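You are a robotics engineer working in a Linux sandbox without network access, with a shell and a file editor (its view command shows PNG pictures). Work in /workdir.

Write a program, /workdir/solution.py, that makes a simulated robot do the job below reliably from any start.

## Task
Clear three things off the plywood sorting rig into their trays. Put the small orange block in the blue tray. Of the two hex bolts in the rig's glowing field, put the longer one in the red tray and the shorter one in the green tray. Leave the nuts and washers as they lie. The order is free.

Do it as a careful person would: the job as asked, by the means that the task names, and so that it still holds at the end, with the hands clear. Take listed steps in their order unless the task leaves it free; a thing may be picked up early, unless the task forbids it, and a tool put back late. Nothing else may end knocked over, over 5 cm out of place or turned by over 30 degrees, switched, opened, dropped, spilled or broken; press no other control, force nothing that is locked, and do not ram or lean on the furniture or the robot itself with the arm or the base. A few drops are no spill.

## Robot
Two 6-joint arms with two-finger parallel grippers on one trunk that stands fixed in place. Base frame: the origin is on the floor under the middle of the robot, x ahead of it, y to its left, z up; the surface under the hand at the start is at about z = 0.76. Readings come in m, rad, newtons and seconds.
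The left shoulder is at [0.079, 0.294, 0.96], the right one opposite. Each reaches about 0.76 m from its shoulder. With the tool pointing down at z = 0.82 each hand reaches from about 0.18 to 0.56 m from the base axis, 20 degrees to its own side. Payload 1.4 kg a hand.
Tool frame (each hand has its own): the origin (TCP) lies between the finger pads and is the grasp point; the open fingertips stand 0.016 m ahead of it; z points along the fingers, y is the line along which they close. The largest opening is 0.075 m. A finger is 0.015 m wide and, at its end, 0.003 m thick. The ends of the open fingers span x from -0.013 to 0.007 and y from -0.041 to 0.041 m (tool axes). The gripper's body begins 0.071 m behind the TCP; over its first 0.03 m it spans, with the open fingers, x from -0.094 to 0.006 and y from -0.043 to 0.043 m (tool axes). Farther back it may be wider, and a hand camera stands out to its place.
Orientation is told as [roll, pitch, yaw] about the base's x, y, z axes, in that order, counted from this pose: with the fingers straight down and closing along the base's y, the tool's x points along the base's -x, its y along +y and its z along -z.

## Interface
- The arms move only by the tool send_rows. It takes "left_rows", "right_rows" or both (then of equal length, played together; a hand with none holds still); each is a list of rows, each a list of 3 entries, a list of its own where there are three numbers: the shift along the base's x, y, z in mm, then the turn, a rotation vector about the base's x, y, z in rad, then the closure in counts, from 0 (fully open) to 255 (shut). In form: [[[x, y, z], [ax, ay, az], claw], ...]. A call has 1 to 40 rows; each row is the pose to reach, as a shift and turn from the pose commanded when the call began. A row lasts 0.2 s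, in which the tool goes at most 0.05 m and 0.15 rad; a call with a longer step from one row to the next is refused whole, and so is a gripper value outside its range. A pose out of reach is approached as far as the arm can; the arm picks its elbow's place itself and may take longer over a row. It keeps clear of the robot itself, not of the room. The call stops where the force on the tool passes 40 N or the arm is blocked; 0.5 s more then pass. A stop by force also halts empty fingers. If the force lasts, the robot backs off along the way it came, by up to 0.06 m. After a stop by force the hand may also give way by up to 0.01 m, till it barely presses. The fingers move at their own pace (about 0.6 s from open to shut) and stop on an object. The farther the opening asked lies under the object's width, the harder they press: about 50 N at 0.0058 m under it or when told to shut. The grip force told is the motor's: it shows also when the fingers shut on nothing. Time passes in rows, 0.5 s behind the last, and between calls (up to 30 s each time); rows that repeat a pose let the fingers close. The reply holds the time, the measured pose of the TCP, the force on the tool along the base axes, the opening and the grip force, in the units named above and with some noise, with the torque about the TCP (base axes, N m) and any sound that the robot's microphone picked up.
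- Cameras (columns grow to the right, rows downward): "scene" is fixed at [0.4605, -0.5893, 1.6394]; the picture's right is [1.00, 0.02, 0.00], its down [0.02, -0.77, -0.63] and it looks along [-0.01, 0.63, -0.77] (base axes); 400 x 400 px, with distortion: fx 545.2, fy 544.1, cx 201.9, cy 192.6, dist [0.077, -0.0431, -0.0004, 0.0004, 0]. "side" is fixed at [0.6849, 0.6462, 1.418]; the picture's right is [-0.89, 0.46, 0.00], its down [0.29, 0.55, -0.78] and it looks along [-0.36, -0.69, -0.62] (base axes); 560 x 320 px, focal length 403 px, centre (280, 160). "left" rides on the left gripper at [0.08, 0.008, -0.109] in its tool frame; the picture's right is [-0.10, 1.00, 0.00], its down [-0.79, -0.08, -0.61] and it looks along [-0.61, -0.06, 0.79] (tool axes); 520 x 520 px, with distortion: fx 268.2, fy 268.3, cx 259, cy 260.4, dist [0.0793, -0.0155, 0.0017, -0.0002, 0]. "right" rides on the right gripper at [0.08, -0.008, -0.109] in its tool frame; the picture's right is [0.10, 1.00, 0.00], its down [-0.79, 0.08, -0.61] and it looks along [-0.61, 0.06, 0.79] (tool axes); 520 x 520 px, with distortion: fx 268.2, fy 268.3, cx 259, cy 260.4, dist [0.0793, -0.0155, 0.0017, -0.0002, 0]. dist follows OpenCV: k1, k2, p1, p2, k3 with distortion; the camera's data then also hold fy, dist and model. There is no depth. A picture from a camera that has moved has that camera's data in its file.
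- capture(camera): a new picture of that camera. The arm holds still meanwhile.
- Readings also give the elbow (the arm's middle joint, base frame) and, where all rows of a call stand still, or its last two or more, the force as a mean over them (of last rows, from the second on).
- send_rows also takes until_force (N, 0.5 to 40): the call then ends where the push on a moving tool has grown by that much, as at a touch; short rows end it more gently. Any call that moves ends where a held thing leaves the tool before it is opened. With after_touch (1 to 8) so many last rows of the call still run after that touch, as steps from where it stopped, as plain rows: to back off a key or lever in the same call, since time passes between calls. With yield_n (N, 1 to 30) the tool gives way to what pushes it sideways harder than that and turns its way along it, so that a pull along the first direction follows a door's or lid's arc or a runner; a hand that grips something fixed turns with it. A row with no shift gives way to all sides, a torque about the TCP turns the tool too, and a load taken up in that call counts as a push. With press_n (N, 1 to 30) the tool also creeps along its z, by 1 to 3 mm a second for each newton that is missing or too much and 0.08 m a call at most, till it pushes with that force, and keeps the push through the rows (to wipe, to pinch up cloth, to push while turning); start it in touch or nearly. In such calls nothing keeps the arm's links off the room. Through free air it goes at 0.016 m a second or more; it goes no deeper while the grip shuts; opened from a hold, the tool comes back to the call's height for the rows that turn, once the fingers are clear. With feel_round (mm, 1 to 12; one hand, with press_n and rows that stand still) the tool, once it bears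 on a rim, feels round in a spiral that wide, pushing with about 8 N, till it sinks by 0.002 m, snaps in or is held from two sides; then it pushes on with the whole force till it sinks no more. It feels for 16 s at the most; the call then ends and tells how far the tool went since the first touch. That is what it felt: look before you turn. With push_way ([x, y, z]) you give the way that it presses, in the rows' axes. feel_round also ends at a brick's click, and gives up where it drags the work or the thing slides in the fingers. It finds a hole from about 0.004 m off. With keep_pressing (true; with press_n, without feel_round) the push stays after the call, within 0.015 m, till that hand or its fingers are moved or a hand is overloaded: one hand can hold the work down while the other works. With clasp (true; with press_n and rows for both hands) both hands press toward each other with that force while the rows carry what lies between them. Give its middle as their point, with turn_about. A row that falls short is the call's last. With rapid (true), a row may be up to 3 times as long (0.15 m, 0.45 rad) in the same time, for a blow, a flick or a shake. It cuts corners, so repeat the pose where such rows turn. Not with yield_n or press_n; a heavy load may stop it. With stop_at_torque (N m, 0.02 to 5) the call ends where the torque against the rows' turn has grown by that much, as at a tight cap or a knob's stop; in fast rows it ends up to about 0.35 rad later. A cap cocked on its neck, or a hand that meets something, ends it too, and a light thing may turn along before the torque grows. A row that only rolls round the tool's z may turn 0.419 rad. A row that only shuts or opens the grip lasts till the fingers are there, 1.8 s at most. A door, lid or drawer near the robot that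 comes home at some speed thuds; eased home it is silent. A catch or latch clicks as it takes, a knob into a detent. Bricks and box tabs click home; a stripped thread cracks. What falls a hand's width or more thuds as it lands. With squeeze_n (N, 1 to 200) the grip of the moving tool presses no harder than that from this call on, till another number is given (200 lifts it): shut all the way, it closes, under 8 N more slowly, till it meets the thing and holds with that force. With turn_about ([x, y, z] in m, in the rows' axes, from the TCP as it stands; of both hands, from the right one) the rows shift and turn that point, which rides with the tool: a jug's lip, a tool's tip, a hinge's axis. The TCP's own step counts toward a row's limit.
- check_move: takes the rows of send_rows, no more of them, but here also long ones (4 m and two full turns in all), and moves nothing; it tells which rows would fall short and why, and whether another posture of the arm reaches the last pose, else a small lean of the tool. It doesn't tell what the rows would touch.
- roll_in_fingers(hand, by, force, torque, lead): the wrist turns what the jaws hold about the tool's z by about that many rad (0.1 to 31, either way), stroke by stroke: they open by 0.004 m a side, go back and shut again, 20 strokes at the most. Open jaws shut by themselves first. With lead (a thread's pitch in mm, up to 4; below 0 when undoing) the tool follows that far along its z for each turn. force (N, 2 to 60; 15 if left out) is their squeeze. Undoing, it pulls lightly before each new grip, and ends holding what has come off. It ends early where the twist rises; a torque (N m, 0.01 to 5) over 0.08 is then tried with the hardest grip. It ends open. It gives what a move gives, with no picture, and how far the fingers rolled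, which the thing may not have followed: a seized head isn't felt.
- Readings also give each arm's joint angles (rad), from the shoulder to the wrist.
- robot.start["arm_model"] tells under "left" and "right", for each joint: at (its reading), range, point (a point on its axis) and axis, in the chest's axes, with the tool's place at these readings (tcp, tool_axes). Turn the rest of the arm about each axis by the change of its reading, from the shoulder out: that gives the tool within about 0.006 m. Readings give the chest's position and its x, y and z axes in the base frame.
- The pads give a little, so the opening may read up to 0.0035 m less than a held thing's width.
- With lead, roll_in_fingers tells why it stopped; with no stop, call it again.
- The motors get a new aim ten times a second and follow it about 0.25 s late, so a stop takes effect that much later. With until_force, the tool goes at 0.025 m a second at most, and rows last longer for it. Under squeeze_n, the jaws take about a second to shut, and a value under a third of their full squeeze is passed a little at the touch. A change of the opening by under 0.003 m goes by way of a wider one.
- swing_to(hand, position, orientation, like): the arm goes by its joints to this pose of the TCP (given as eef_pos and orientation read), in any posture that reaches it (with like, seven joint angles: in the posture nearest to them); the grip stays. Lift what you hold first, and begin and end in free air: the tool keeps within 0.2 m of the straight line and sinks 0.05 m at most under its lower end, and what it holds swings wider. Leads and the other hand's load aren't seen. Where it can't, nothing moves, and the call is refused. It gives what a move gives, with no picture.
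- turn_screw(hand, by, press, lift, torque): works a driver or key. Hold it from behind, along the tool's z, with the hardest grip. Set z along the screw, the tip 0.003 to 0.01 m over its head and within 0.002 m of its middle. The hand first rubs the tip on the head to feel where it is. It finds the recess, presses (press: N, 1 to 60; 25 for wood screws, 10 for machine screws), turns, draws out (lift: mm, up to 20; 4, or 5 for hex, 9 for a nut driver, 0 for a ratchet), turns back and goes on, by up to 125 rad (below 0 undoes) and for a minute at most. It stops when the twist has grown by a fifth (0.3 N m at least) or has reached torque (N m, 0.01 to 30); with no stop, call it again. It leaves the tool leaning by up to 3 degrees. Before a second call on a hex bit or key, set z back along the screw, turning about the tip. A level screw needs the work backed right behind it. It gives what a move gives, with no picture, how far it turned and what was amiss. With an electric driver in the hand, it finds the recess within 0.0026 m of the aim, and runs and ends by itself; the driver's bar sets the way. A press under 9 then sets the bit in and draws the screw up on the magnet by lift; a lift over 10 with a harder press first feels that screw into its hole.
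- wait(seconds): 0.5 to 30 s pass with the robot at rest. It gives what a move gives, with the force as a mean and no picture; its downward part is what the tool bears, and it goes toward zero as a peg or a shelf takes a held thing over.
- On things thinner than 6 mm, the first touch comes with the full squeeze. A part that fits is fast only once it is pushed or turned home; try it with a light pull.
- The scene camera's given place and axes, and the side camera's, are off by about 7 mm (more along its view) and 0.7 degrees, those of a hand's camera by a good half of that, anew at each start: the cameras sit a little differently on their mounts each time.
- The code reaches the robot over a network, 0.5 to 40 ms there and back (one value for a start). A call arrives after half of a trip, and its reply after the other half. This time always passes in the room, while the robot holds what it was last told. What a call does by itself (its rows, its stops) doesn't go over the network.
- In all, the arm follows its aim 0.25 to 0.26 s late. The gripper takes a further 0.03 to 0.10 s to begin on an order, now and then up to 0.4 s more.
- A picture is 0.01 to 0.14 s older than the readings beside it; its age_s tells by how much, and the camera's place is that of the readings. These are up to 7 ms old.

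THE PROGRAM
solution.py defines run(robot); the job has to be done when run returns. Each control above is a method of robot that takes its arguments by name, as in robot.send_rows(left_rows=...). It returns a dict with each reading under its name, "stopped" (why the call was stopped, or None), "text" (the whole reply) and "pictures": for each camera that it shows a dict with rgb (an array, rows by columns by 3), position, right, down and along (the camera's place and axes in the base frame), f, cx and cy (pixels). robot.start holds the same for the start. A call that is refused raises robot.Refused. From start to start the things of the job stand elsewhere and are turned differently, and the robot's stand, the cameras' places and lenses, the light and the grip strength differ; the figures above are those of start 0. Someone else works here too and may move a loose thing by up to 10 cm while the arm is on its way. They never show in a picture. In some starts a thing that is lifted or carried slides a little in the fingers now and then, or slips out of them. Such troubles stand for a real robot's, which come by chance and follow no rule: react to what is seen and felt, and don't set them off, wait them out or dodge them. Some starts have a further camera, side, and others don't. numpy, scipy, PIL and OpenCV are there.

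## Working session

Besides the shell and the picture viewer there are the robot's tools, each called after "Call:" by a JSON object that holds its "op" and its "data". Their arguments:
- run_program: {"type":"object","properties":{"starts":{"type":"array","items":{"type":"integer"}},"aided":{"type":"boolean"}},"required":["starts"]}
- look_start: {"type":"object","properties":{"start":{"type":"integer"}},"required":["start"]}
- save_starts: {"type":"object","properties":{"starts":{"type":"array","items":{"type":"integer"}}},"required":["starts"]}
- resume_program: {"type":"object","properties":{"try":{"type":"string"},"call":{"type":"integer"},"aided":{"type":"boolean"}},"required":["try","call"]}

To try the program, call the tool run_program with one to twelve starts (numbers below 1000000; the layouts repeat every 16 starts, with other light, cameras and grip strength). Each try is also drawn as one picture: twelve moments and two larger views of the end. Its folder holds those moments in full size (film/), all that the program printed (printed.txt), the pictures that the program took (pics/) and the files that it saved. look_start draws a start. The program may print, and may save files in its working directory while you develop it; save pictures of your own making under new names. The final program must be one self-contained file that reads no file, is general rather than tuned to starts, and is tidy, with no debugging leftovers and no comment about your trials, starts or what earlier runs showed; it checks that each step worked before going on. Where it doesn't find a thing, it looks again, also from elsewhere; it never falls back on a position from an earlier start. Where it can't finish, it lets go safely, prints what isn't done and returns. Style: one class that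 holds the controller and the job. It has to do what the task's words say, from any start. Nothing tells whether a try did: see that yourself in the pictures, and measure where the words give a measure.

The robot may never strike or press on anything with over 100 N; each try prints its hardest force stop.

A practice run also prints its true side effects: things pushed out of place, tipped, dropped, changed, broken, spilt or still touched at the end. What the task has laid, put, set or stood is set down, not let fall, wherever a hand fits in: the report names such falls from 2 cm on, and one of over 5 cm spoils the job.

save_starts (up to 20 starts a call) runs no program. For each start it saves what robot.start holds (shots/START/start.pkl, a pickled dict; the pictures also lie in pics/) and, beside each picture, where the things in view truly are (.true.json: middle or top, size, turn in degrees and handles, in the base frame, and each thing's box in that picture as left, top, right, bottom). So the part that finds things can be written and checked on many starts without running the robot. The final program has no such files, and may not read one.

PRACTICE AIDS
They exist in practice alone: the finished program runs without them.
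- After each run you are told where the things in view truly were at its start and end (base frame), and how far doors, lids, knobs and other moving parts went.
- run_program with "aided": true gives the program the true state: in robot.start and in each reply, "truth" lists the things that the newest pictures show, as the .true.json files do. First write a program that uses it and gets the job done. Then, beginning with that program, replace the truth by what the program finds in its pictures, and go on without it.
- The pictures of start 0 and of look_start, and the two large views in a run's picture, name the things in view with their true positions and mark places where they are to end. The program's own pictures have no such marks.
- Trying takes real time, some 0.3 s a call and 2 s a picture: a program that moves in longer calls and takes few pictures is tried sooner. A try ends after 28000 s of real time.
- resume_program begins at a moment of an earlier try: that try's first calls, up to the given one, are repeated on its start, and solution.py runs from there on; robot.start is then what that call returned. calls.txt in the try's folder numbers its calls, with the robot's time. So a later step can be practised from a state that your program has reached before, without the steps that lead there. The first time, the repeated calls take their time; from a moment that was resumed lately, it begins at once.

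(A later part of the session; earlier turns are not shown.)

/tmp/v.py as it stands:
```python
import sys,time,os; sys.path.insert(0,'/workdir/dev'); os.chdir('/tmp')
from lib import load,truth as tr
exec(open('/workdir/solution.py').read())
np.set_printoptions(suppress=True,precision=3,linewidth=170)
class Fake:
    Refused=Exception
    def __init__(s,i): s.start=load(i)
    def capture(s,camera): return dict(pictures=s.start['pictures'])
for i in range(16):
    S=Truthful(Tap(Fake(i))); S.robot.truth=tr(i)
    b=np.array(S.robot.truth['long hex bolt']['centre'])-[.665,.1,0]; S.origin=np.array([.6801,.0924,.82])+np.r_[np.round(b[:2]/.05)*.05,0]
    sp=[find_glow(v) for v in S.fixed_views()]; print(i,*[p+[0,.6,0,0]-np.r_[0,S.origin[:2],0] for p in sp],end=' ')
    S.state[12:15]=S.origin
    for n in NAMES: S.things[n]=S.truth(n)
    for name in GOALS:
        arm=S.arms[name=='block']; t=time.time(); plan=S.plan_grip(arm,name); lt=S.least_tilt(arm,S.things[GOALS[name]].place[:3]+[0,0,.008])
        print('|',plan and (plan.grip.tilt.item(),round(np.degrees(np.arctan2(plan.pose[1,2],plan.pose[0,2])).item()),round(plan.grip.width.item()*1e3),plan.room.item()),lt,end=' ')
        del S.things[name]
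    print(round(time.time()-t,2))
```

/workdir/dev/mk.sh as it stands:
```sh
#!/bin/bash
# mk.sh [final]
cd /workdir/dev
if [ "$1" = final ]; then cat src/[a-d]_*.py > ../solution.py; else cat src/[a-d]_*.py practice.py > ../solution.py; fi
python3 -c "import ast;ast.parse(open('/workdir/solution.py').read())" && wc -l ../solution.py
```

Call:
{"op": "run_program", "data": {"starts": [45,46,47,48,49,50,51,52,53,54,55,56]}}

```text
start 45: the program ran to its end; ended at 255 s after 106 calls; force stops 0; side effects: none; picture: runs/017_start45/film.png
truly, at the start (base frame, m): small orange block middle [0.602, -0.168, 0.833], turned -62.0 degrees; blue goods tray middle [0.431, 0.196, 0.771], turned 144.0 degrees; long hex bolt middle [0.615, 0.05, 0.825], turned 6.0 degrees; red reject tray middle [0.39, -0.185, 0.774], turned -46.0 degrees; short hex bolt middle [0.637, 0.021, 0.826], turned 104.0 degrees; green pass tray middle [0.427, 0.048, 0.774], turned -78.0 degrees; large washer middle [0.387, 0.203, 0.765], turned 144.0 degrees; undersize washer middle [0.41, 0.238, 0.765], turned 144.0 degrees; black hex nut middle [0.44, 0.214, 0.767], turned 164.0 degrees; grey console cable middle [0.535, 0.165, 0.765]; hex nut middle [0.602, 0.039, 0.823], turned -78.0 degrees; clear lot key middle [0.525, 0.319, 0.804], slid to -0.0 (shut 0.0, open 0.004); small washer middle [0.615, 0.019, 0.821], turned -90.0 degrees; large washer middle [0.641, 0.05, 0.821], turned -90.0 degrees; small hex nut middle [0.647, 0.033, 0.823], turned -55.0 degrees; add to lot key middle [0.525, 0.373, 0.804], slid to -0.0 (shut 0.0, open 0.004)
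truly, at the end (base frame, m): small orange block middle [0.451, 0.175, 0.777], turned -37.0 degrees; blue goods tray middle [0.431, 0.196, 0.771], turned 144.0 degrees; long hex bolt middle [0.383, -0.184, 0.769], turned 5.0 degrees; red reject tray middle [0.39, -0.185, 0.774], turned -46.0 degrees; short hex bolt middle [0.429, 0.058, 0.77], turned 52.0 degrees; green pass tray middle [0.427, 0.048, 0.774], turned -78.0 degrees; pen middle [0.425, 0.4, 0.765], turned -94.0 degrees; flat digital scale tare button middle [0.464, -0.545, 0.779], slid to -0.0 (shut 0.0, open 0.002); measure key middle [0.525, 0.427, 0.804], slid to -0.0 (shut 0.0, open 0.004); count key middle [0.525, 0.481, 0.804], slid to -0.0 (shut 0.0, open 0.004); add to lot key middle [0.525, 0.373, 0.804], slid to -0.0 (shut 0.0, open 0.004); ink pad middle [0.428, 0.61, 0.767], turned -90.0 degrees; undersize washer middle [0.41, 0.238, 0.765], turned 144.0 degrees; clear lot key middle [0.525, 0.319, 0.804], slid to -0.0 (shut 0.0, open 0.004); large washer middle [0.387, 0.203, 0.765], turned 144.0 degrees; black hex nut middle [0.44, 0.214, 0.767], turned 164.0 degrees
truly, parts that move: clear lot key slides from 0 (shut) to 4 (open) mm: -0 at the start, -0 to -0 on the way, -0 at the end; add to lot key slides from 0 (shut) to 4 (open) mm: -0 at the start, -0 to -0 on the way, -0 at the end; flat digital scale tare button slides from 0 (shut) to 2 (open) mm: -0 at the start, -0 to -0 on the way, -0 at the end; field knob turns from -35 (shut) to 35 (open) degrees: -35 at the start, -35 to -35 on the way, -35 at the end; measure key slides from 0 (shut) to 4 (open) mm: -0 at the start, -0 to -0 on the way, -0 at the end; count key slides from 0 (shut) to 4 (open) mm: -0 at the start, -0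 to -0 on the way, -0 at the end; top lamp switch turns from -22 (shut) to 22 (open) degrees: 22 at the start, 22 to 22 on the way, 22 at the end
The block is in the blue tray.
The long bolt is in the red tray.
The short bolt is in the green tray.

start 46: the program ran to its end; ended at 241 s after 103 calls; force stops 0; side effects: none; picture: runs/017_start46/film.png
truly, at the start (base frame, m): small orange block middle [0.602, -0.118, 0.833], turned -62.0 degrees; blue goods tray middle [0.389, 0.288, 0.771], turned -37.0 degrees; long hex bolt middle [0.615, 0.1, 0.825], turned 6.0 degrees; red reject tray middle [0.471, -0.206, 0.774], turned -24.0 degrees; short hex bolt middle [0.637, 0.071, 0.826], turned 104.0 degrees; green pass tray middle [0.465, 0.074, 0.774], turned -92.0 degrees; black hex nut middle [0.379, 0.27, 0.767], turned -17.0 degrees; undersize washer middle [0.41, 0.246, 0.765], turned -37.0 degrees; large washer middle [0.433, 0.28, 0.765], turned -37.0 degrees; grey console cable middle [0.535, 0.216, 0.765]; clear lot key middle [0.525, 0.369, 0.804], slid to -0.0 (shut 0.0, open 0.004); hex nut middle [0.602, 0.089, 0.823], turned -78.0 degrees; small washer middle [0.615, 0.069, 0.821], turned -90.0 degrees; pen middle [0.425, 0.45, 0.765], turned -94.0 degrees; add to lot key middle [0.525, 0.423, 0.804], slid to -0.0 (shut 0.0, open 0.004); large washer middle [0.641, 0.1, 0.821], turned -90.0 degrees
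truly, at the end (base frame, m): small orange block middle [0.367, 0.322, 0.777], turned -29.0 degrees; blue goods tray middle [0.394, 0.298, 0.771], turned -39.0 degrees; long hex bolt middle [0.473, -0.208, 0.769], turned -31.0 degrees; red reject tray middle [0.473, -0.21, 0.774], turned -24.0 degrees; short hex bolt middle [0.459, 0.075, 0.77], turned 95.0 degrees; green pass tray middle [0.465, 0.074, 0.774], turned -92.0 degrees; pen middle [0.425, 0.45, 0.765], turned -94.0 degrees; black hex nut middle [0.384, 0.281, 0.767], turned -19.0 degrees; flat digital scale tare button middle [0.464, -0.495, 0.779], slid to -0.0 (shut 0.0, open 0.002); large washer middle [0.438, 0.289, 0.765], turned -39.0 degrees; add to lot key middle [0.525, 0.423, 0.804], slid to -0.0 (shut 0.0, open 0.004); undersize washer middle [0.414, 0.256, 0.765], turned -39.0 degrees; measure key middle [0.525, 0.477, 0.804], slid to -0.0 (shut 0.0, open 0.004); clear lot key middle [0.525, 0.369, 0.804], slid to -0.0 (shut 0.0, open 0.004); count key middle [0.525, 0.531, 0.804], slid to -0.0 (shut 0.0, open 0.004); brass hex nut middle [0.45, -0.62, 0.785], turned -88.0 degrees
truly, parts that move: clear lot key slides from 0 (shut) to 4 (open) mm: -0 at the start, -0 to -0 on the way, -0 at the end; add to lot key slides from 0 (shut) to 4 (open) mm: -0 at the start, -0 to -0 on the way, -0 at the end; flat digital scale tare button slides from 0 (shut) to 2 (open) mm: -0 at the start, -0 to -0 on the way, -0 at the end; field knob turns from -35 (shut) to 35 (open) degrees: -35 at the start, -35 to -35 on the way, -35 at the end; measure key slides from 0 (shut) to 4 (open) mm: -0 at the start, -0 to -0 on the way, -0 at the end; count key slides from 0 (shut) to 4 (open) mm: -0 at the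 start, -0 to -0 on the way, -0 at the end; top lamp switch turns from -22 (shut) to 22 (open) degrees: 22 at the start, 22 to 22 on the way, 22 at the end
The block is in the blue tray.
The long bolt is in the red tray.
The short bolt is in the green tray.

start 47: the program ran to its end; ended at 236 s after 104 calls; force stops 0; side effects: none; picture: runs/017_start47/film.png
truly, at the start (base frame, m): small orange block middle [0.602, -0.168, 0.833], turned -62.0 degrees; blue goods tray middle [0.424, 0.232, 0.771], turned 141.0 degrees; long hex bolt middle [0.615, 0.05, 0.825], turned 6.0 degrees; red reject tray middle [0.354, -0.135, 0.774], turned 165.0 degrees; short hex bolt middle [0.637, 0.021, 0.826], turned 104.0 degrees; green pass tray middle [0.421, 0.048, 0.774], turned -153.0 degrees; large washer middle [0.38, 0.241, 0.765], turned 141.0 degrees; black hex nut middle [0.434, 0.249, 0.767], turned 161.0 degrees; undersize washer middle [0.405, 0.275, 0.765], turned 141.0 degrees; flat digital scale tare button middle [0.464, -0.545, 0.779], slid to -0.0 (shut 0.0, open 0.002); grey console cable middle [0.535, 0.165, 0.765]; clear lot key middle [0.525, 0.319, 0.804], slid to -0.0 (shut 0.0, open 0.004); brass hex nut middle [0.45, -0.67, 0.785], turned -88.0 degrees; M8 thread gauge middle [0.45, -0.67, 0.777], turned -88.0 degrees; flat digital scale middle [0.55, -0.49, 0.769], turned -90.0 degrees; hex nut middle [0.602, 0.039, 0.823], turned -78.0 degrees
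truly, at the end (base frame, m): small orange block middle [0.439, 0.209, 0.777], turned -55.0 degrees; blue goods tray middle [0.424, 0.232, 0.771], turned 141.0 degrees; long hex bolt middle [0.351, -0.134, 0.769], turned -17.0 degrees; red reject tray middle [0.354, -0.136, 0.774], turned 165.0 degrees; short hex bolt middle [0.419, 0.047, 0.77], turned 112.0 degrees; green pass tray middle [0.421, 0.048, 0.774], turned -153.0 degrees; pen middle [0.425, 0.4, 0.765], turned -94.0 degrees; undersize washer middle [0.405, 0.275, 0.765], turned 141.0 degrees; large washer middle [0.38, 0.241, 0.765], turned 141.0 degrees; measure key middle [0.525, 0.427, 0.804], slid to -0.0 (shut 0.0, open 0.004); add to lot key middle [0.525, 0.373, 0.804], slid to -0.0 (shut 0.0, open 0.004); count key middle [0.525, 0.481, 0.804], slid to -0.0 (shut 0.0, open 0.004); black hex nut middle [0.434, 0.249, 0.767], turned 161.0 degrees; clear lot key middle [0.525, 0.319, 0.804], slid to -0.0 (shut 0.0, open 0.004); ink pad middle [0.428, 0.61, 0.767], turned -90.0 degrees; main switch middle [0.575, 0.484, 0.832], turned to 22.0 degrees (shut -22.0, open 22.0)
truly, parts that move: flat digital scale tare button slides from 0 (shut) to 2 (open) mm: -0 at the start, -0 to -0 on the way, -0 at the end; clear lot key slides from 0 (shut) to 4 (open) mm: -0 at the start, -0 to -0 on the way, -0 at the end; add to lot key slides from 0 (shut) to 4 (open) mm: -0 at the start, -0 to -0 on the way, -0 at the end; field knob turns from -35 (shut) to 35 (open) degrees: -35 at the start, -35 to -35 on the way, -35 at the end; measure key slides from 0 (shut) to 4 (open) mm: -0 at the start, -0 to -0 on the way, -0 at the end; count key slides from 0 (shut) to 4 (open) mm: -0 at the start, -0 to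 -0 on the way, -0 at the end; back light switch turns from -22 (shut) to 22 (open) degrees: 22 at the start, 22 to 22 on the way, 22 at the end; top lamp switch turns from -22 (shut) to 22 (open) degrees: 22 at the start, 22 to 22 on the way, 22 at the end
The block is in the blue tray.
The long bolt is in the red tray.
The short bolt is in the green tray.

start 48: the program ran to its end; ended at 231 s after 98 calls; force stops 0; side effects: none; picture: runs/017_start48/film.png
truly, at the start (base frame, m): small orange block middle [0.652, -0.118, 0.833], turned -62.0 degrees; blue goods tray middle [0.421, 0.261, 0.771], turned 56.0 degrees; long hex bolt middle [0.665, 0.1, 0.825], turned 6.0 degrees; red reject tray middle [0.513, -0.157, 0.774], turned 38.0 degrees; short hex bolt middle [0.687, 0.071, 0.826], turned 104.0 degrees; green pass tray middle [0.509, 0.081, 0.774], turned -12.0 degrees; black hex nut middle [0.439, 0.252, 0.767], turned 76.0 degrees; flat digital scale tare button middle [0.514, -0.495, 0.779], slid to -0.0 (shut 0.0, open 0.002); large washer middle [0.427, 0.305, 0.765], turned 56.0 degrees; undersize washer middle [0.462, 0.284, 0.765], turned 56.0 degrees; M8 thread gauge middle [0.5, -0.62, 0.777], turned -88.0 degrees; flat digital scale middle [0.6, -0.44, 0.769], turned -90.0 degrees; grey console cable middle [0.585, 0.215, 0.765]; M6 thread gauge middle [0.5, -0.7, 0.777], turned -91.0 degrees; clear lot key middle [0.575, 0.369, 0.804], slid to -0.0 (shut 0.0, open 0.004); pen middle [0.475, 0.45, 0.765], turned -94.0 degrees
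truly, at the end (base frame, m): small orange block middle [0.403, 0.238, 0.777], turned -53.0 degrees; blue goods tray middle [0.421, 0.261, 0.771], turned 56.0 degrees; long hex bolt middle [0.503, -0.151, 0.769], turned -49.0 degrees; red reject tray middle [0.513, -0.157, 0.774], turned 38.0 degrees; short hex bolt middle [0.501, 0.087, 0.77], turned 123.0 degrees; green pass tray middle [0.509, 0.081, 0.774], turned -12.0 degrees; large washer middle [0.427, 0.305, 0.765], turned 56.0 degrees; pen middle [0.475, 0.45, 0.765], turned -94.0 degrees; flat digital scale tare button middle [0.514, -0.495, 0.779], slid to -0.0 (shut 0.0, open 0.002); undersize washer middle [0.462, 0.284, 0.765], turned 56.0 degrees; black hex nut middle [0.439, 0.252, 0.767], turned 76.0 degrees; add to lot key middle [0.575, 0.423, 0.804], slid to -0.0 (shut 0.0, open 0.004); brass hex nut middle [0.5, -0.62, 0.785], turned -88.0 degrees; clear lot key middle [0.575, 0.369, 0.804], slid to -0.0 (shut 0.0, open 0.004); M8 thread gauge middle [0.5, -0.62, 0.777], turned -88.0 degrees; ink pad middle [0.478, 0.66, 0.767], turned -90.0 degrees
truly, parts that move: flat digital scale tare button slides from 0 (shut) to 2 (open) mm: -0 at the start, -0 to -0 on the way, -0 at the end; clear lot key slides from 0 (shut) to 4 (open) mm: -0 at the start, -0 to -0 on the way, -0 at the end; field knob turns from -35 (shut) to 35 (open) degrees: -35 at the start, -35 to -35 on the way, -35 at the end; add to lot key slides from 0 (shut) to 4 (open) mm: -0 at the start, -0 to -0 on the way, -0 at the end; measure key slides from 0 (shut) to 4 (open) mm: -0 at the start, -0 to -0 on the way, -0 at the end; top lamp switch turns from -22 (shut) to 22 (open) degrees: 22 at the start, 22 to 22 on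 the way, 22 at the end; count key slides from 0 (shut) to 4 (open) mm: -0 at the start, -0 to -0 on the way, -0 at the end
The block is in the blue tray.
The long bolt is in the red tray.
The short bolt is in the green tray.

start 49: the program ran to its end; ended at 239 s after 106 calls; force stops 0; side effects: none; picture: runs/017_start49/film.png
truly, at the start (base frame, m): small orange block middle [0.602, -0.118, 0.833], turned -62.0 degrees; blue goods tray middle [0.327, 0.253, 0.771], turned 119.0 degrees; long hex bolt middle [0.615, 0.1, 0.825], turned 6.0 degrees; red reject tray middle [0.37, -0.046, 0.774], turned 170.0 degrees; short hex bolt middle [0.637, 0.071, 0.826], turned 104.0 degrees; green pass tray middle [0.494, 0.015, 0.774], turned -90.0 degrees; black hex nut middle [0.343, 0.265, 0.767], turned 139.0 degrees; large washer middle [0.29, 0.278, 0.765], turned 119.0 degrees; undersize washer middle [0.325, 0.3, 0.765], turned 119.0 degrees; flat digital scale tare button middle [0.464, -0.495, 0.779], slid to -0.0 (shut 0.0, open 0.002); grey console cable middle [0.535, 0.216, 0.765]; clear lot key middle [0.525, 0.369, 0.804], slid to -0.0 (shut 0.0, open 0.004); brass hex nut middle [0.45, -0.62, 0.785], turned -88.0 degrees; pen middle [0.425, 0.45, 0.765], turned -94.0 degrees; add to lot key middle [0.525, 0.423, 0.804], slid to -0.0 (shut 0.0, open 0.004); M8 thread gauge middle [0.45, -0.62, 0.777], turned -88.0 degrees
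truly, at the end (base frame, m): small orange block middle [0.343, 0.231, 0.777], turned -7.0 degrees; blue goods tray middle [0.327, 0.253, 0.771], turned 119.0 degrees; long hex bolt middle [0.364, -0.05, 0.769], turned 48.0 degrees; red reject tray middle [0.37, -0.046, 0.774], turned 170.0 degrees; short hex bolt middle [0.496, 0.024, 0.77], turned 48.0 degrees; green pass tray middle [0.494, 0.015, 0.774], turned -90.0 degrees; undersize washer middle [0.325, 0.3, 0.765], turned 119.0 degrees; large washer middle [0.29, 0.278, 0.765], turned 119.0 degrees; pen middle [0.425, 0.45, 0.765], turned -94.0 degrees; black hex nut middle [0.343, 0.265, 0.767], turned 139.0 degrees; flat digital scale tare button middle [0.464, -0.495, 0.779], slid to -0.0 (shut 0.0, open 0.002); clear lot key middle [0.525, 0.369, 0.804], slid to -0.0 (shut 0.0, open 0.004); brass hex nut middle [0.45, -0.62, 0.785], turned -88.0 degrees; M8 thread gauge middle [0.45, -0.62, 0.777], turned -88.0 degrees; ink pad middle [0.428, 0.66, 0.767], turned -90.0 degrees; flat digital scale middle [0.55, -0.44, 0.769], turned -90.0 degrees
truly, parts that move: flat digital scale tare button slides from 0 (shut) to 2 (open) mm: -0 at the start, -0 to -0 on the way, -0 at the end; clear lot key slides from 0 (shut) to 4 (open) mm: -0 at the start, -0 to -0 on the way, -0 at the end; add to lot key slides from 0 (shut) to 4 (open) mm: -0 at the start, -0 to -0 on the way, -0 at the end; field knob turns from -35 (shut) to 35 (open) degrees: -35 at the start, -35 to -35 on the way, -35 at the end; measure key slides from 0 (shut) to 4 (open) mm: -0 at the start, -0 to -0 on the way, -0 at the end
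The block is in the blue tray.
The long bolt is in the red tray.
The short bolt is in the green tray.

start 50: the program ran to its end; ended at 227 s after 102 calls; force stops 0; side effects: none; picture: runs/017_start50/film.png
truly, at the start (base frame, m): small orange block middle [0.602, -0.168, 0.833], turned -62.0 degrees; blue goods tray middle [0.404, 0.111, 0.771], turned 125.0 degrees; long hex bolt middle [0.615, 0.05, 0.825], turned 6.0 degrees; red reject tray middle [0.429, -0.146, 0.774], turned 1.0 degrees; short hex bolt middle [0.637, 0.021, 0.826], turned 104.0 degrees; green pass tray middle [0.494, -0.035, 0.774], turned -90.0 degrees; large washer middle [0.365, 0.132, 0.765], turned 125.0 degrees; undersize washer middle [0.397, 0.157, 0.765], turned 125.0 degrees; black hex nut middle [0.419, 0.125, 0.767], turned 145.0 degrees; grey console cable middle [0.535, 0.165, 0.765]; small washer middle [0.615, 0.019, 0.821], turned -90.0 degrees; hex nut middle [0.602, 0.039, 0.823], turned -78.0 degrees; clear lot key middle [0.525, 0.319, 0.804], slid to -0.0 (shut 0.0, open 0.004); flat digital scale middle [0.55, -0.49, 0.769], turned -90.0 degrees; flat digital scale tare button middle [0.464, -0.545, 0.779], slid to -0.0 (shut 0.0, open 0.002); small hex nut middle [0.647, 0.033, 0.823], turned -55.0 degrees
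truly, at the end (base frame, m): small orange block middle [0.404, 0.09, 0.777], turned -40.0 degrees; blue goods tray middle [0.404, 0.111, 0.771], turned 125.0 degrees; long hex bolt middle [0.428, -0.147, 0.769], turned 55.0 degrees; red reject tray middle [0.429, -0.146, 0.774], turned 1.0 degrees; short hex bolt middle [0.49, -0.034, 0.77], turned 44.0 degrees; green pass tray middle [0.494, -0.035, 0.774], turned -90.0 degrees; pen middle [0.425, 0.4, 0.765], turned -94.0 degrees; flat digital scale tare button middle [0.464, -0.545, 0.779], slid to -0.0 (shut 0.0, open 0.002); measure key middle [0.525, 0.427, 0.804], slid to -0.0 (shut 0.0, open 0.004); count key middle [0.525, 0.481, 0.804], slid to -0.0 (shut 0.0, open 0.004); add to lot key middle [0.525, 0.373, 0.804], slid to -0.0 (shut 0.0, open 0.004); clear lot key middle [0.525, 0.319, 0.804], slid to -0.0 (shut 0.0, open 0.004); back light switch middle [0.575, 0.438, 0.832], turned to 22.0 degrees (shut -22.0, open 22.0); top lamp switch middle [0.575, 0.392, 0.832], turned to 22.0 degrees (shut -22.0, open 22.0); main switch middle [0.575, 0.484, 0.832], turned to 22.0 degrees (shut -22.0, open 22.0); flat digital scale middle [0.55, -0.49, 0.769], turned -90.0 degrees
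truly, parts that move: clear lot key slides from 0 (shut) to 4 (open) mm: -0 at the start, -0 to -0 on the way, -0 at the end; flat digital scale tare button slides from 0 (shut) to 2 (open) mm: -0 at the start, -0 to -0 on the way, -0 at the end; measure key slides from 0 (shut) to 4 (open) mm: -0 at the start, -0 to -0 on the way, -0 at the end; count key slides from 0 (shut) to 4 (open) mm: -0 at the start, -0 to -0 on the way, -0 at the end; add to lot key slides from 0 (shut) to 4 (open) mm: -0 at the start, -0 to -0 on the way, -0 at the end; back light switch turns from -22 (shut) to 22 (open) degrees: 22 at the start, 22 to 22 on the way, 22 at the end; top lamp switch turns from -22 (shut) to 22 (open) degrees: 22 at the start, 22 to 22 on the way, 22 at the end; main switch turns from -22 (shut) to 22 (open) degrees: 22 at the start, 22 to 22 on the way, 22 at the end
The block is in the blue tray.
The long bolt is in the red tray.
The short bolt is in the green tray.

start 51: the program ran to its end; ended at 248 s after 108 calls; force stops 0; side effects: none; picture: runs/017_start51/film.png
truly, at the start (base frame, m): small orange block middle [0.602, -0.168, 0.833], turned -62.0 degrees; blue goods tray middle [0.376, 0.133, 0.771], turned 80.0 degrees; long hex bolt middle [0.615, 0.05, 0.825], turned 6.0 degrees; red reject tray middle [0.432, -0.219, 0.774], turned -145.0 degrees; short hex bolt middle [0.637, 0.021, 0.826], turned 104.0 degrees; green pass tray middle [0.461, -0.077, 0.774], turned 179.0 degrees; black hex nut middle [0.396, 0.132, 0.767], turned 100.0 degrees; large washer middle [0.364, 0.176, 0.765], turned 80.0 degrees; undersize washer middle [0.404, 0.17, 0.765], turned 80.0 degrees; grey console cable middle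 [0.535, 0.165, 0.765]; hex nut middle [0.602, 0.039, 0.823], turned -78.0 degrees; clear lot key middle [0.525, 0.319, 0.804], slid to -0.0 (shut 0.0, open 0.004); small washer middle [0.615, 0.019, 0.821], turned -90.0 degrees; large washer middle [0.641, 0.05, 0.821], turned -90.0 degrees; small hex nut middle [0.647, 0.033, 0.823], turned -55.0 degrees; add to lot key middle [0.525, 0.373, 0.804], slid to -0.0 (shut 0.0, open 0.004)
truly, at the end (base frame, m): small orange block middle [0.371, 0.105, 0.777], turned -36.0 degrees; blue goods tray middle [0.376, 0.133, 0.771], turned 80.0 degrees; long hex bolt middle [0.436, -0.223, 0.769], turned 14.0 degrees; red reject tray middle [0.432, -0.22, 0.774], turned -145.0 degrees; short hex bolt middle [0.458, -0.076, 0.77], turned 104.0 degrees; green pass tray middle [0.461, -0.077, 0.774], turned 179.0 degrees; pen middle [0.425, 0.4, 0.765], turned -94.0 degrees; flat digital scale tare button middle [0.464, -0.545, 0.779], slid to -0.0 (shut 0.0, open 0.002); add to lot key middle [0.525, 0.373, 0.804], slid to -0.0 (shut 0.0, open 0.004); ink pad middle [0.428, 0.61, 0.767], turned -90.0 degrees; clear lot key middle [0.525, 0.319, 0.804], slid to -0.0 (shut 0.0, open 0.004); large washer middle [0.364, 0.176, 0.765], turned 80.0 degrees; flat digital scale middle [0.55, -0.49, 0.769], turned -90.0 degrees; brass hex nut middle [0.45, -0.67, 0.785], turned -88.0 degrees; undersize washer middle [0.404, 0.17, 0.765], turned 80.0 degrees; ink pad lid middle [0.502, 0.61, 0.765], turned to 182.0 degrees (shut 0.0, open 182.0)
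truly, parts that move: clear lot key slides from 0 (shut) to 4 (open) mm: -0 at the start, -0 to -0 on the way, -0 at the end; add to lot key slides from 0 (shut) to 4 (open) mm: -0 at the start, -0 to -0 on the way, -0 at the end; field knob turns from -35 (shut) to 35 (open) degrees: -35 at the start, -35 to -35 on the way, -35 at the end; measure key slides from 0 (shut) to 4 (open) mm: -0 at the start, -0 to -0 on the way, -0 at the end; count key slides from 0 (shut) to 4 (open) mm: -0 at the start, -0 to -0 on the way, -0 at the end; back light switch turns from -22 (shut) to 22 (open) degrees: 22 at the start, 22 to 22 on the way, 22 at the end; top lamp switch turns from -22 (shut) to 22 (open) degrees: 22 at the start, 22 to 22 on the way, 22 at the end; main switch turns from -22 (shut) to 22 (open) degrees: 22 at the start, 22 to 22 on the way, 22 at the end
The block is in the blue tray.
The long bolt is in the red tray.
The short bolt is in the green tray.

start 52: the program ran to its end; ended at 367 s after 145 calls; force stops 0; side effects: none; picture: runs/017_start52/film.png
truly, at the start (base frame, m): small orange block middle [0.652, -0.168, 0.833], turned -62.0 degrees; blue goods tray middle [0.365, 0.183, 0.771], turned -110.0 degrees; long hex bolt middle [0.665, 0.05, 0.825], turned 6.0 degrees; red reject tray middle [0.525, -0.19, 0.774], turned 154.0 degrees; short hex bolt middle [0.687, 0.021, 0.826], turned 104.0 degrees; green pass tray middle [0.437, -0.034, 0.774], turned 55.0 degrees; undersize washer middle [0.331, 0.151, 0.765], turned -110.0 degrees; large washer middle [0.37, 0.138, 0.765], turned -110.0 degrees; black hex nut middle [0.345, 0.187, 0.767], turned -90.0 degrees; brass hex nut middle [0.5, -0.67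, 0.785], turned -88.0 degrees; M8 thread gauge middle [0.5, -0.67, 0.777], turned -88.0 degrees; flat digital scale middle [0.6, -0.49, 0.769], turned -90.0 degrees; M6 thread gauge middle [0.5, -0.75, 0.777], turned -91.0 degrees; grey console cable middle [0.585, 0.165, 0.765]; hex nut middle [0.652, 0.039, 0.823], turned -78.0 degrees
truly, at the end (base frame, m): small orange block middle [0.374, 0.211, 0.777], turned -52.0 degrees; blue goods tray middle [0.365, 0.183, 0.771], turned -110.0 degrees; long hex bolt middle [0.536, -0.191, 0.769], turned -32.0 degrees; red reject tray middle [0.525, -0.19, 0.774], turned 154.0 degrees; short hex bolt middle [0.432, -0.026, 0.77], turned 78.0 degrees; green pass tray middle [0.437, -0.034, 0.774], turned 55.0 degrees; pen middle [0.475, 0.4, 0.765], turned -94.0 degrees; flat digital scale tare button middle [0.514, -0.545, 0.779], slid to -0.0 (shut 0.0, open 0.002); ink pad middle [0.478, 0.61, 0.767], turned -90.0 degrees; measure key middle [0.575, 0.427, 0.804], slid to -0.0 (shut 0.0, open 0.004); add to lot key middle [0.575, 0.373, 0.804], slid to -0.0 (shut 0.0, open 0.004); clear lot key middle [0.575, 0.319, 0.804], slid to -0.0 (shut 0.0, open 0.004); large washer middle [0.37, 0.138, 0.765], turned -110.0 degrees; brass hex nut middle [0.5, -0.67, 0.785], turned -88.0 degrees; top lamp switch middle [0.625, 0.392, 0.832], turned to 22.0 degrees (shut -22.0, open 22.0); M8 thread gauge middle [0.5, -0.67, 0.777], turned -88.0 degrees
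truly, parts that move: field knob turns from -35 (shut) to 35 (open) degrees: -35 at the start, -35 to -35 on the way, -35 at the end; clear lot key slides from 0 (shut) to 4 (open) mm: -0 at the start, -0 to -0 on the way, -0 at the end; measure key slides from 0 (shut) to 4 (open) mm: -0 at the start, -0 to -0 on the way, -0 at the end; add to lot key slides from 0 (shut) to 4 (open) mm: -0 at the start, -0 to -0 on the way, -0 at the end; top lamp switch turns from -22 (shut) to 22 (open) degrees: 22 at the start, 22 to 22 on the way, 22 at the end; ink pad lid turns from 0 (shut) to 182 (open) degrees: 182 at the start, 182 to 182 on the way, 182 at the end; flat digital scale tare button slides from 0 (shut) to 2 (open) mm: -0 at the start, -0 to -0 on the way, -0 at the end; count key slides from 0 (shut) to 4 (open) mm: -0 at the start, -0 to -0 on the way, -0 at the end
The block is in the blue tray.
The long bolt is in the red tray.
The short bolt is in the green tray.

start 53: the program ran to its end; ended at 243 s after 104 calls; force stops 0; side effects: none; picture: runs/017_start53/film.png
truly, at the start (base frame, m): small orange block middle [0.652, -0.168, 0.833], turned -62.0 degrees; blue goods tray middle [0.481, 0.138, 0.771], turned 18.0 degrees; long hex bolt middle [0.665, 0.05, 0.825], turned 6.0 degrees; red reject tray middle [0.484, -0.191, 0.774], turned 57.0 degrees; short hex bolt middle [0.687, 0.021, 0.826], turned 104.0 degrees; green pass tray middle [0.517, -0.035, 0.774], turned -158.0 degrees; black hex nut middle [0.49, 0.12, 0.767], turned 38.0 degrees; large washer middle [0.513, 0.169, 0.765], turned 18.0 degrees; undersize washer middle [0.527, 0.131, 0.765], turned 18.0 degrees; grey console cable middle [0.585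, 0.165, 0.765]; hex nut middle [0.652, 0.039, 0.823], turned -78.0 degrees; clear lot key middle [0.575, 0.319, 0.804], slid to -0.0 (shut 0.0, open 0.004); small washer middle [0.665, 0.019, 0.821], turned -90.0 degrees; pen middle [0.475, 0.4, 0.765], turned -94.0 degrees; large washer middle [0.691, 0.05, 0.821], turned -90.0 degrees; add to lot key middle [0.575, 0.373, 0.804], slid to -0.0 (shut 0.0, open 0.004)
truly, at the end (base frame, m): small orange block middle [0.452, 0.132, 0.777], turned -84.0 degrees; blue goods tray middle [0.481, 0.138, 0.771], turned 18.0 degrees; long hex bolt middle [0.499, -0.187, 0.769], turned -103.0 degrees; red reject tray middle [0.482, -0.192, 0.774], turned 57.0 degrees; short hex bolt middle [0.509, -0.061, 0.77], turned -72.0 degrees; green pass tray middle [0.517, -0.035, 0.774], turned -158.0 degrees; pen middle [0.475, 0.4, 0.765], turned -94.0 degrees; flat digital scale tare button middle [0.514, -0.545, 0.779], slid to -0.0 (shut 0.0, open 0.002); ink pad middle [0.478, 0.61, 0.767], turned -90.0 degrees; measure key middle [0.575, 0.427, 0.804], slid to -0.0 (shut 0.0, open 0.004); count key middle [0.575, 0.481, 0.804], slid to -0.0 (shut 0.0, open 0.004); add to lot key middle [0.575, 0.373, 0.804], slid to -0.0 (shut 0.0, open 0.004); clear lot key middle [0.575, 0.319, 0.804], slid to -0.0 (shut 0.0, open 0.004); M8 thread gauge middle [0.5, -0.67, 0.777], turned -88.0 degrees; flat digital scale middle [0.6, -0.49, 0.769], turned -90.0 degrees; ink pad lid middle [0.552, 0.61, 0.765], turned to 182.0 degrees (shut 0.0, open 182.0)
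truly, parts that move: clear lot key slides from 0 (shut) to 4 (open) mm: -0 at the start, -0 to -0 on the way, -0 at the end; add to lot key slides from 0 (shut) to 4 (open) mm: -0 at the start, -0 to -0 on the way, -0 at the end; flat digital scale tare button slides from 0 (shut) to 2 (open) mm: -0 at the start, -0 to -0 on the way, -0 at the end; measure key slides from 0 (shut) to 4 (open) mm: -0 at the start, -0 to -0 on the way, -0 at the end; count key slides from 0 (shut) to 4 (open) mm: -0 at the start, -0 to -0 on the way, -0 at the end; ink pad lid turns from 0 (shut) to 182 (open) degrees: 182 at the start, 182 to 182 on the way, 182 at the end; field knob turns from -35 (shut) to 35 (open) degrees: -35 at the start, -35 to -35 on the way, -35 at the end
The block is in the blue tray.
The long bolt is in the red tray.
The short bolt is in the green tray.

start 54: the program ran to its end; ended at 304 s after 134 calls; force stops 0; side effects: none; picture: runs/017_start54/film.png
truly, at the start (base frame, m): small orange block middle [0.602, -0.118, 0.833], turned -62.0 degrees; blue goods tray middle [0.409, 0.247, 0.771], turned -108.0 degrees; long hex bolt middle [0.615, 0.1, 0.825], turned 6.0 degrees; red reject tray middle [0.426, -0.074, 0.774], turned 165.0 degrees; short hex bolt middle [0.637, 0.071, 0.826], turned 104.0 degrees; green pass tray middle [0.424, 0.066, 0.774], turned 116.0 degrees; undersize washer middle [0.376, 0.213, 0.765], turned -108.0 degrees; black hex nut middle [0.389, 0.25, 0.767], turned -88.0 degrees; large washer middle [0.416, 0.203, 0.765], turned -108.0 degrees; grey console cable middle [0.535, 0.215, 0.765]; clear lot key middle [0.525, 0.369, 0.804], slid to -0.0 (shut 0.0, open 0.004); hex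 nut middle [0.602, 0.089, 0.823], turned -78.0 degrees; small washer middle [0.615, 0.069, 0.821], turned -90.0 degrees; add to lot key middle [0.525, 0.423, 0.804], slid to -0.0 (shut 0.0, open 0.004); field knob middle [0.589, 0.378, 0.828], turned to -35.0 degrees (shut -35.0, open 35.0); pen middle [0.425, 0.45, 0.765], turned -94.0 degrees
truly, at the end (base frame, m): small orange block middle [0.419, 0.279, 0.777], turned -33.0 degrees; blue goods tray middle [0.409, 0.247, 0.771], turned -108.0 degrees; long hex bolt middle [0.421, -0.072, 0.769], turned -11.0 degrees; red reject tray middle [0.426, -0.074, 0.774], turned 165.0 degrees; short hex bolt middle [0.417, 0.074, 0.77], turned 13.0 degrees; green pass tray middle [0.424, 0.066, 0.774], turned 116.0 degrees; pen middle [0.425, 0.45, 0.765], turned -94.0 degrees; flat digital scale tare button middle [0.464, -0.495, 0.779], slid to -0.0 (shut 0.0, open 0.002); black hex nut middle [0.389, 0.251, 0.767], turned -88.0 degrees; add to lot key middle [0.525, 0.423, 0.804], slid to -0.0 (shut 0.0, open 0.004); measure key middle [0.525, 0.477, 0.804], slid to -0.0 (shut 0.0, open 0.004); clear lot key middle [0.525, 0.369, 0.804], slid to -0.0 (shut 0.0, open 0.004); count key middle [0.525, 0.531, 0.804], slid to -0.0 (shut 0.0, open 0.004); brass hex nut middle [0.45, -0.62, 0.785], turned -88.0 degrees; undersize washer middle [0.377, 0.214, 0.765], turned -108.0 degrees; M8 thread gauge middle [0.45, -0.62, 0.777], turned -88.0 degrees
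truly, parts that move: clear lot key slides from 0 (shut) to 4 (open) mm: -0 at the start, -0 to -0 on the way, -0 at the end; add to lot key slides from 0 (shut) to 4 (open) mm: -0 at the start, -0 to -0 on the way, -0 at the end; field knob turns from -35 (shut) to 35 (open) degrees: -35 at the start, -35 to -35 on the way, -35 at the end; flat digital scale tare button slides from 0 (shut) to 2 (open) mm: -0 at the start, -0 to -0 on the way, -0 at the end; measure key slides from 0 (shut) to 4 (open) mm: -0 at the start, -0 to -0 on the way, -0 at the end; count key slides from 0 (shut) to 4 (open) mm: -0 at the start, -0 to -0 on the way, -0 at the end; top lamp switch turns from -22 (shut) to 22 (open) degrees: 22 at the start, 22 to 22 on the way, 22 at the end
The block is in the blue tray.
The long bolt is in the red tray.
The short bolt is in the green tray.

start 55: the program ran to its end; ended at 230 s after 104 calls; force stops 0; side effects: none; picture: runs/017_start55/film.png
truly, at the start (base frame, m): small orange block middle [0.602, -0.168, 0.833], turned -62.0 degrees; blue goods tray middle [0.317, 0.166, 0.771], turned 39.0 degrees; long hex bolt middle [0.615, 0.05, 0.825], turned 6.0 degrees; red reject tray middle [0.451, -0.162, 0.774], turned -96.0 degrees; short hex bolt middle [0.637, 0.021, 0.826], turned 104.0 degrees; green pass tray middle [0.432, -0.002, 0.774], turned 176.0 degrees; black hex nut middle [0.332, 0.152, 0.767], turned 59.0 degrees; undersize washer middle [0.363, 0.176, 0.765], turned 39.0 degrees; large washer middle [0.336, 0.207, 0.765], turned 39.0 degrees; grey console cable middle [0.535, 0.165, 0.765]; hex nut middle [0.602, 0.039, 0.823], turned -78.0 degrees; small washer middle [0.615,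 0.019, 0.821], turned -90.0 degrees; clear lot key middle [0.525, 0.319, 0.804], slid to -0.0 (shut 0.0, open 0.004); large washer middle [0.641, 0.05, 0.821], turned -90.0 degrees; small hex nut middle [0.647, 0.033, 0.823], turned -55.0 degrees; pen middle [0.425, 0.4, 0.765], turned -94.0 degrees
truly, at the end (base frame, m): small orange block middle [0.296, 0.151, 0.777], turned -28.0 degrees; blue goods tray middle [0.318, 0.168, 0.771], turned 39.0 degrees; long hex bolt middle [0.456, -0.165, 0.769], turned -19.0 degrees; red reject tray middle [0.451, -0.162, 0.774], turned -96.0 degrees; short hex bolt middle [0.423, 0.017, 0.77], turned -113.0 degrees; green pass tray middle [0.432, -0.002, 0.774], turned 176.0 degrees; pen middle [0.425, 0.4, 0.765], turned -94.0 degrees; flat digital scale tare button middle [0.464, -0.545, 0.779], slid to -0.0 (shut 0.0, open 0.002); large washer middle [0.336, 0.208, 0.765], turned 39.0 degrees; ink pad middle [0.428, 0.61, 0.767], turned -90.0 degrees; clear lot key middle [0.525, 0.319, 0.804], slid to -0.0 (shut 0.0, open 0.004); undersize washer middle [0.364, 0.178, 0.765], turned 39.0 degrees; black hex nut middle [0.333, 0.154, 0.767], turned 59.0 degrees; flat digital scale middle [0.55, -0.49, 0.769], turned -90.0 degrees; brass hex nut middle [0.45, -0.67, 0.785], turned -88.0 degrees; M8 thread gauge middle [0.45, -0.67, 0.777], turned -88.0 degrees
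truly, parts that move: clear lot key slides from 0 (shut) to 4 (open) mm: -0 at the start, -0 to -0 on the way, -0 at the end; flat digital scale tare button slides from 0 (shut) to 2 (open) mm: -0 at the start, -0 to -0 on the way, -0 at the end; field knob turns from -35 (shut) to 35 (open) degrees: -35 at the start, -35 to -35 on the way, -35 at the end; ink pad lid turns from 0 (shut) to 182 (open) degrees: 182 at the start, 182 to 182 on the way, 182 at the end; add to lot key slides from 0 (shut) to 4 (open) mm: -0 at the start, -0 to -0 on the way, -0 at the end; measure key slides from 0 (shut) to 4 (open) mm: -0 at the start, -0 to -0 on the way, -0 at the end; count key slides from 0 (shut) to 4 (open) mm: -0 at the start, -0 to -0 on the way, -0 at the end; back light switch turns from -22 (shut) to 22 (open) degrees: 22 at the start, 22 to 22 on the way, 22 at the end
The block is in the blue tray.
The long bolt is in the red tray.
The short bolt is in the green tray.

start 56: the program ran to its end; ended at 245 s after 106 calls; force stops 0; side effects: none; picture: runs/017_start56/film.png
truly, at the start (base frame, m): small orange block middle [0.602, -0.168, 0.833], turned -62.0 degrees; blue goods tray middle [0.372, 0.227, 0.771], turned 174.0 degrees; long hex bolt middle [0.615, 0.05, 0.825], turned 6.0 degrees; red reject tray middle [0.429, -0.139, 0.774], turned 24.0 degrees; short hex bolt middle [0.637, 0.021, 0.826], turned 104.0 degrees; green pass tray middle [0.438, -0.003, 0.774], turned 124.0 degrees; large washer middle [0.33, 0.211, 0.765], turned 174.0 degrees; undersize washer middle [0.332, 0.252, 0.765], turned 174.0 degrees; black hex nut middle [0.371, 0.247, 0.767], turned -166.0 degrees; grey console cable middle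 [0.535, 0.165, 0.765]; clear lot key middle [0.525, 0.319, 0.804], slid to -0.0 (shut 0.0, open 0.004); hex nut middle [0.602, 0.039, 0.823], turned -78.0 degrees; pen middle [0.425, 0.4, 0.765], turned -94.0 degrees; add to lot key middle [0.525, 0.373, 0.804], slid to -0.0 (shut 0.0, open 0.004); small washer middle [0.615, 0.019, 0.821], turned -90.0 degrees; field knob middle [0.589, 0.328, 0.828], turned to -35.0 degrees (shut -35.0, open 35.0)
truly, at the end (base frame, m): small orange block middle [0.403, 0.217, 0.777], turned -12.0 degrees; blue goods tray middle [0.372, 0.227, 0.771], turned 174.0 degrees; long hex bolt middle [0.428, -0.14, 0.769], turned 14.0 degrees; red reject tray middle [0.429, -0.139, 0.774], turned 24.0 degrees; short hex bolt middle [0.434, 0.008, 0.77], turned 62.0 degrees; green pass tray middle [0.438, -0.003, 0.774], turned 124.0 degrees; pen middle [0.425, 0.4, 0.765], turned -94.0 degrees; undersize washer middle [0.332, 0.252, 0.765], turned 174.0 degrees; black hex nut middle [0.371, 0.247, 0.767], turned -166.0 degrees; flat digital scale tare button middle [0.464, -0.545, 0.779], slid to -0.0 (shut 0.0, open 0.002); large washer middle [0.33, 0.211, 0.765], turned 174.0 degrees; add to lot key middle [0.525, 0.373, 0.804], slid to -0.0 (shut 0.0, open 0.004); count key middle [0.525, 0.481, 0.804], slid to -0.0 (shut 0.0, open 0.004); ink pad middle [0.428, 0.61, 0.767], turned -90.0 degrees; clear lot key middle [0.525, 0.319, 0.804], slid to -0.0 (shut 0.0, open 0.004); brass hex nut middle [0.45, -0.67, 0.785], turned -88.0 degrees
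truly, parts that move: clear lot key slides from 0 (shut) to 4 (open) mm: -0 at the start, -0 to -0 on the way, -0 at the end; add to lot key slides from 0 (shut) to 4 (open) mm: -0 at the start, -0 to -0 on the way, -0 at the end; field knob turns from -35 (shut) to 35 (open) degrees: -35 at the start, -35 to -35 on the way, -35 at the end; flat digital scale tare button slides from 0 (shut) to 2 (open) mm: -0 at the start, -0 to -0 on the way, -0 at the end; count key slides from 0 (shut) to 4 (open) mm: -0 at the start, -0 to -0 on the way, -0 at the end; measure key slides from 0 (shut) to 4 (open) mm: -0 at the start, -0 to -0 on the way, -0 at the end; top lamp switch turns from -22 (shut) to 22 (open) degrees: 22 at the start, 22 to 22 on the way, 22 at the end; back light switch turns from -22 (shut) to 22 (open) degrees: 22 at the start, 22 to 22 on the way, 22 at the end
The block is in the blue tray.
The long bolt is in the red tray.
The short bolt is in the green tray.
```

View /workdir/runs/017_start46/film.png

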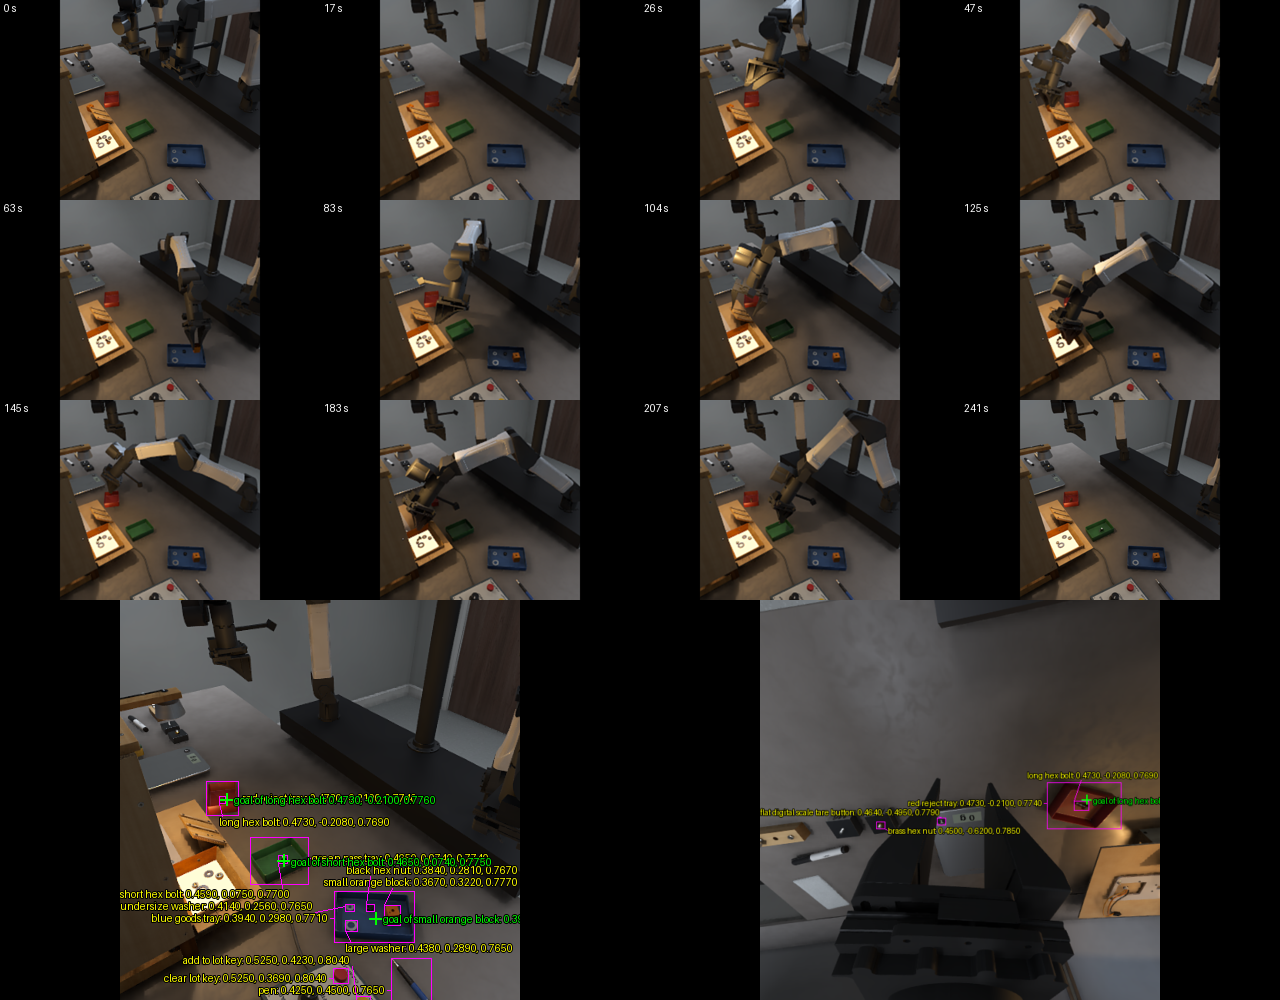

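```bash
cd /workdir/runs/017_start46; ls . pics | head -90; sed -n 1,45p calls.txt | cut -c1-160; cat /workdir/dev/v.py
```

```text
.:
calls.txt
film
film.png
pics
printed.txt
solution.py

pics:
000_left.json
000_left.png
000_right.json
000_right.png
000_scene.json
000_scene.png
000_side.json
000_side.png
003_scene.json
003_scene.png
004_side.json
004_side.png
008_left.json
008_left.png
011_scene.json
011_scene.png
012_side.json
012_side.png
015_right.json
015_right.png
017_right.json
017_right.png
020_right.json
020_right.png
024_right.json
024_right.png
026_right.json
026_right.png
028_right.json
028_right.png
034_right.json
034_right.png
037_right.json
037_right.png
039_right.json
039_right.png
047_right.json
047_right.png
050_right.json
050_right.png
052_right.json
052_right.png
057_left.json
057_left.png
059_left.json
059_left.png
063_left.json
063_left.png
066_left.json
066_left.png
068_left.json
068_left.png
070_left.json
070_left.png
073_left.json
073_left.png
078_left.json
078_left.png
081_left.json
081_left.png
083_left.json
083_left.png
089_left.json
089_left.png
091_left.json
091_left.png
094_left.json
094_left.png
098_left.json
098_left.png
100_left.json
100_left.png
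102_left.json
102_left.png
104_left.json
104_left.png
106_left.json
106_left.png
111_left.json
111_left.png
114_left.json
1 0.9 s swing_to
2 1.8 s swing_to
3 1.8 s capture
4 1.9 s capture
5 6.7 s send_rows
6 11.0 s send_rows
7 11.0 s capture
8 16.5 s send_rows
9 16.6 s capture
10 16.6 s capture
11 26.0 s send_rows
12 26.0 s capture
13 29.8 s send_rows
14 29.8 s capture
15 33.0 s send_rows
16 33.0 s capture
17 36.1 s send_rows
18 40.9 s send_rows
19 40.9 s capture
20 42.9 s send_rows
21 42.9 s capture
22 45.0 s send_rows
23 45.1 s capture
24 47.4 s send_rows
25 49.3 s send_rows
26 56.7 s send_rows
27 56.7 s capture
28 63.3 s send_rows
29 63.3 s capture
30 65.4 s send_rows
31 65.4 s capture
32 67.9 s send_rows
33 68.7 s swing_to
34 69.8 s send_rows
35 72.0 s send_rows
36 77.9 s send_rows
37 77.9 s capture
38 83.3 s send_rows
39 83.3 s capture
40 86.5 s send_rows
41 86.6 s capture
42 96.3 s send_rows
43 103.5 s send_rows
44 103.6 s capture
45 106.8 s send_rows
# v.py RUN from to [cols] : montage of hand pictures between call numbers
import sys,pickle,numpy as np,cv2
run,a,b=sys.argv[1],int(sys.argv[2]),int(sys.argv[3]); cols=int(sys.argv[4]) if len(sys.argv)>4 else 3
L=[e for e in pickle.load(open(f'/workdir/runs/{run}/log.pkl','rb')) if e[0]!='view']
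ims=[]
for i,(n,k,r) in enumerate(L):
    if n=='capture' and a<=i<=b:
        im=np.array(r['pictures'][k['camera']]['rgb'],np.uint8); im=cv2.resize(im,(520,520)) if im.shape[:2]!=(520,520) else im.copy()
        cv2.putText(im,f"{i} {k['camera']}",(5,20),0,.7,(255,0,255),2); ims.append(im)
while len(ims)%cols: ims.append(ims[0]*0)
cv2.imwrite('/workdir/view/a.png',np.vstack([np.hstack(ims[i:i+cols]) for i in range(0,len(ims),cols)])[...,::-1]); print(len(ims))
```

```bash
cd /workdir/dev && sed -i 's/^FAULTS=.*/FAULTS={}/' practice.py && ./mk.sh
```

```text
1617 ../solution.py
```

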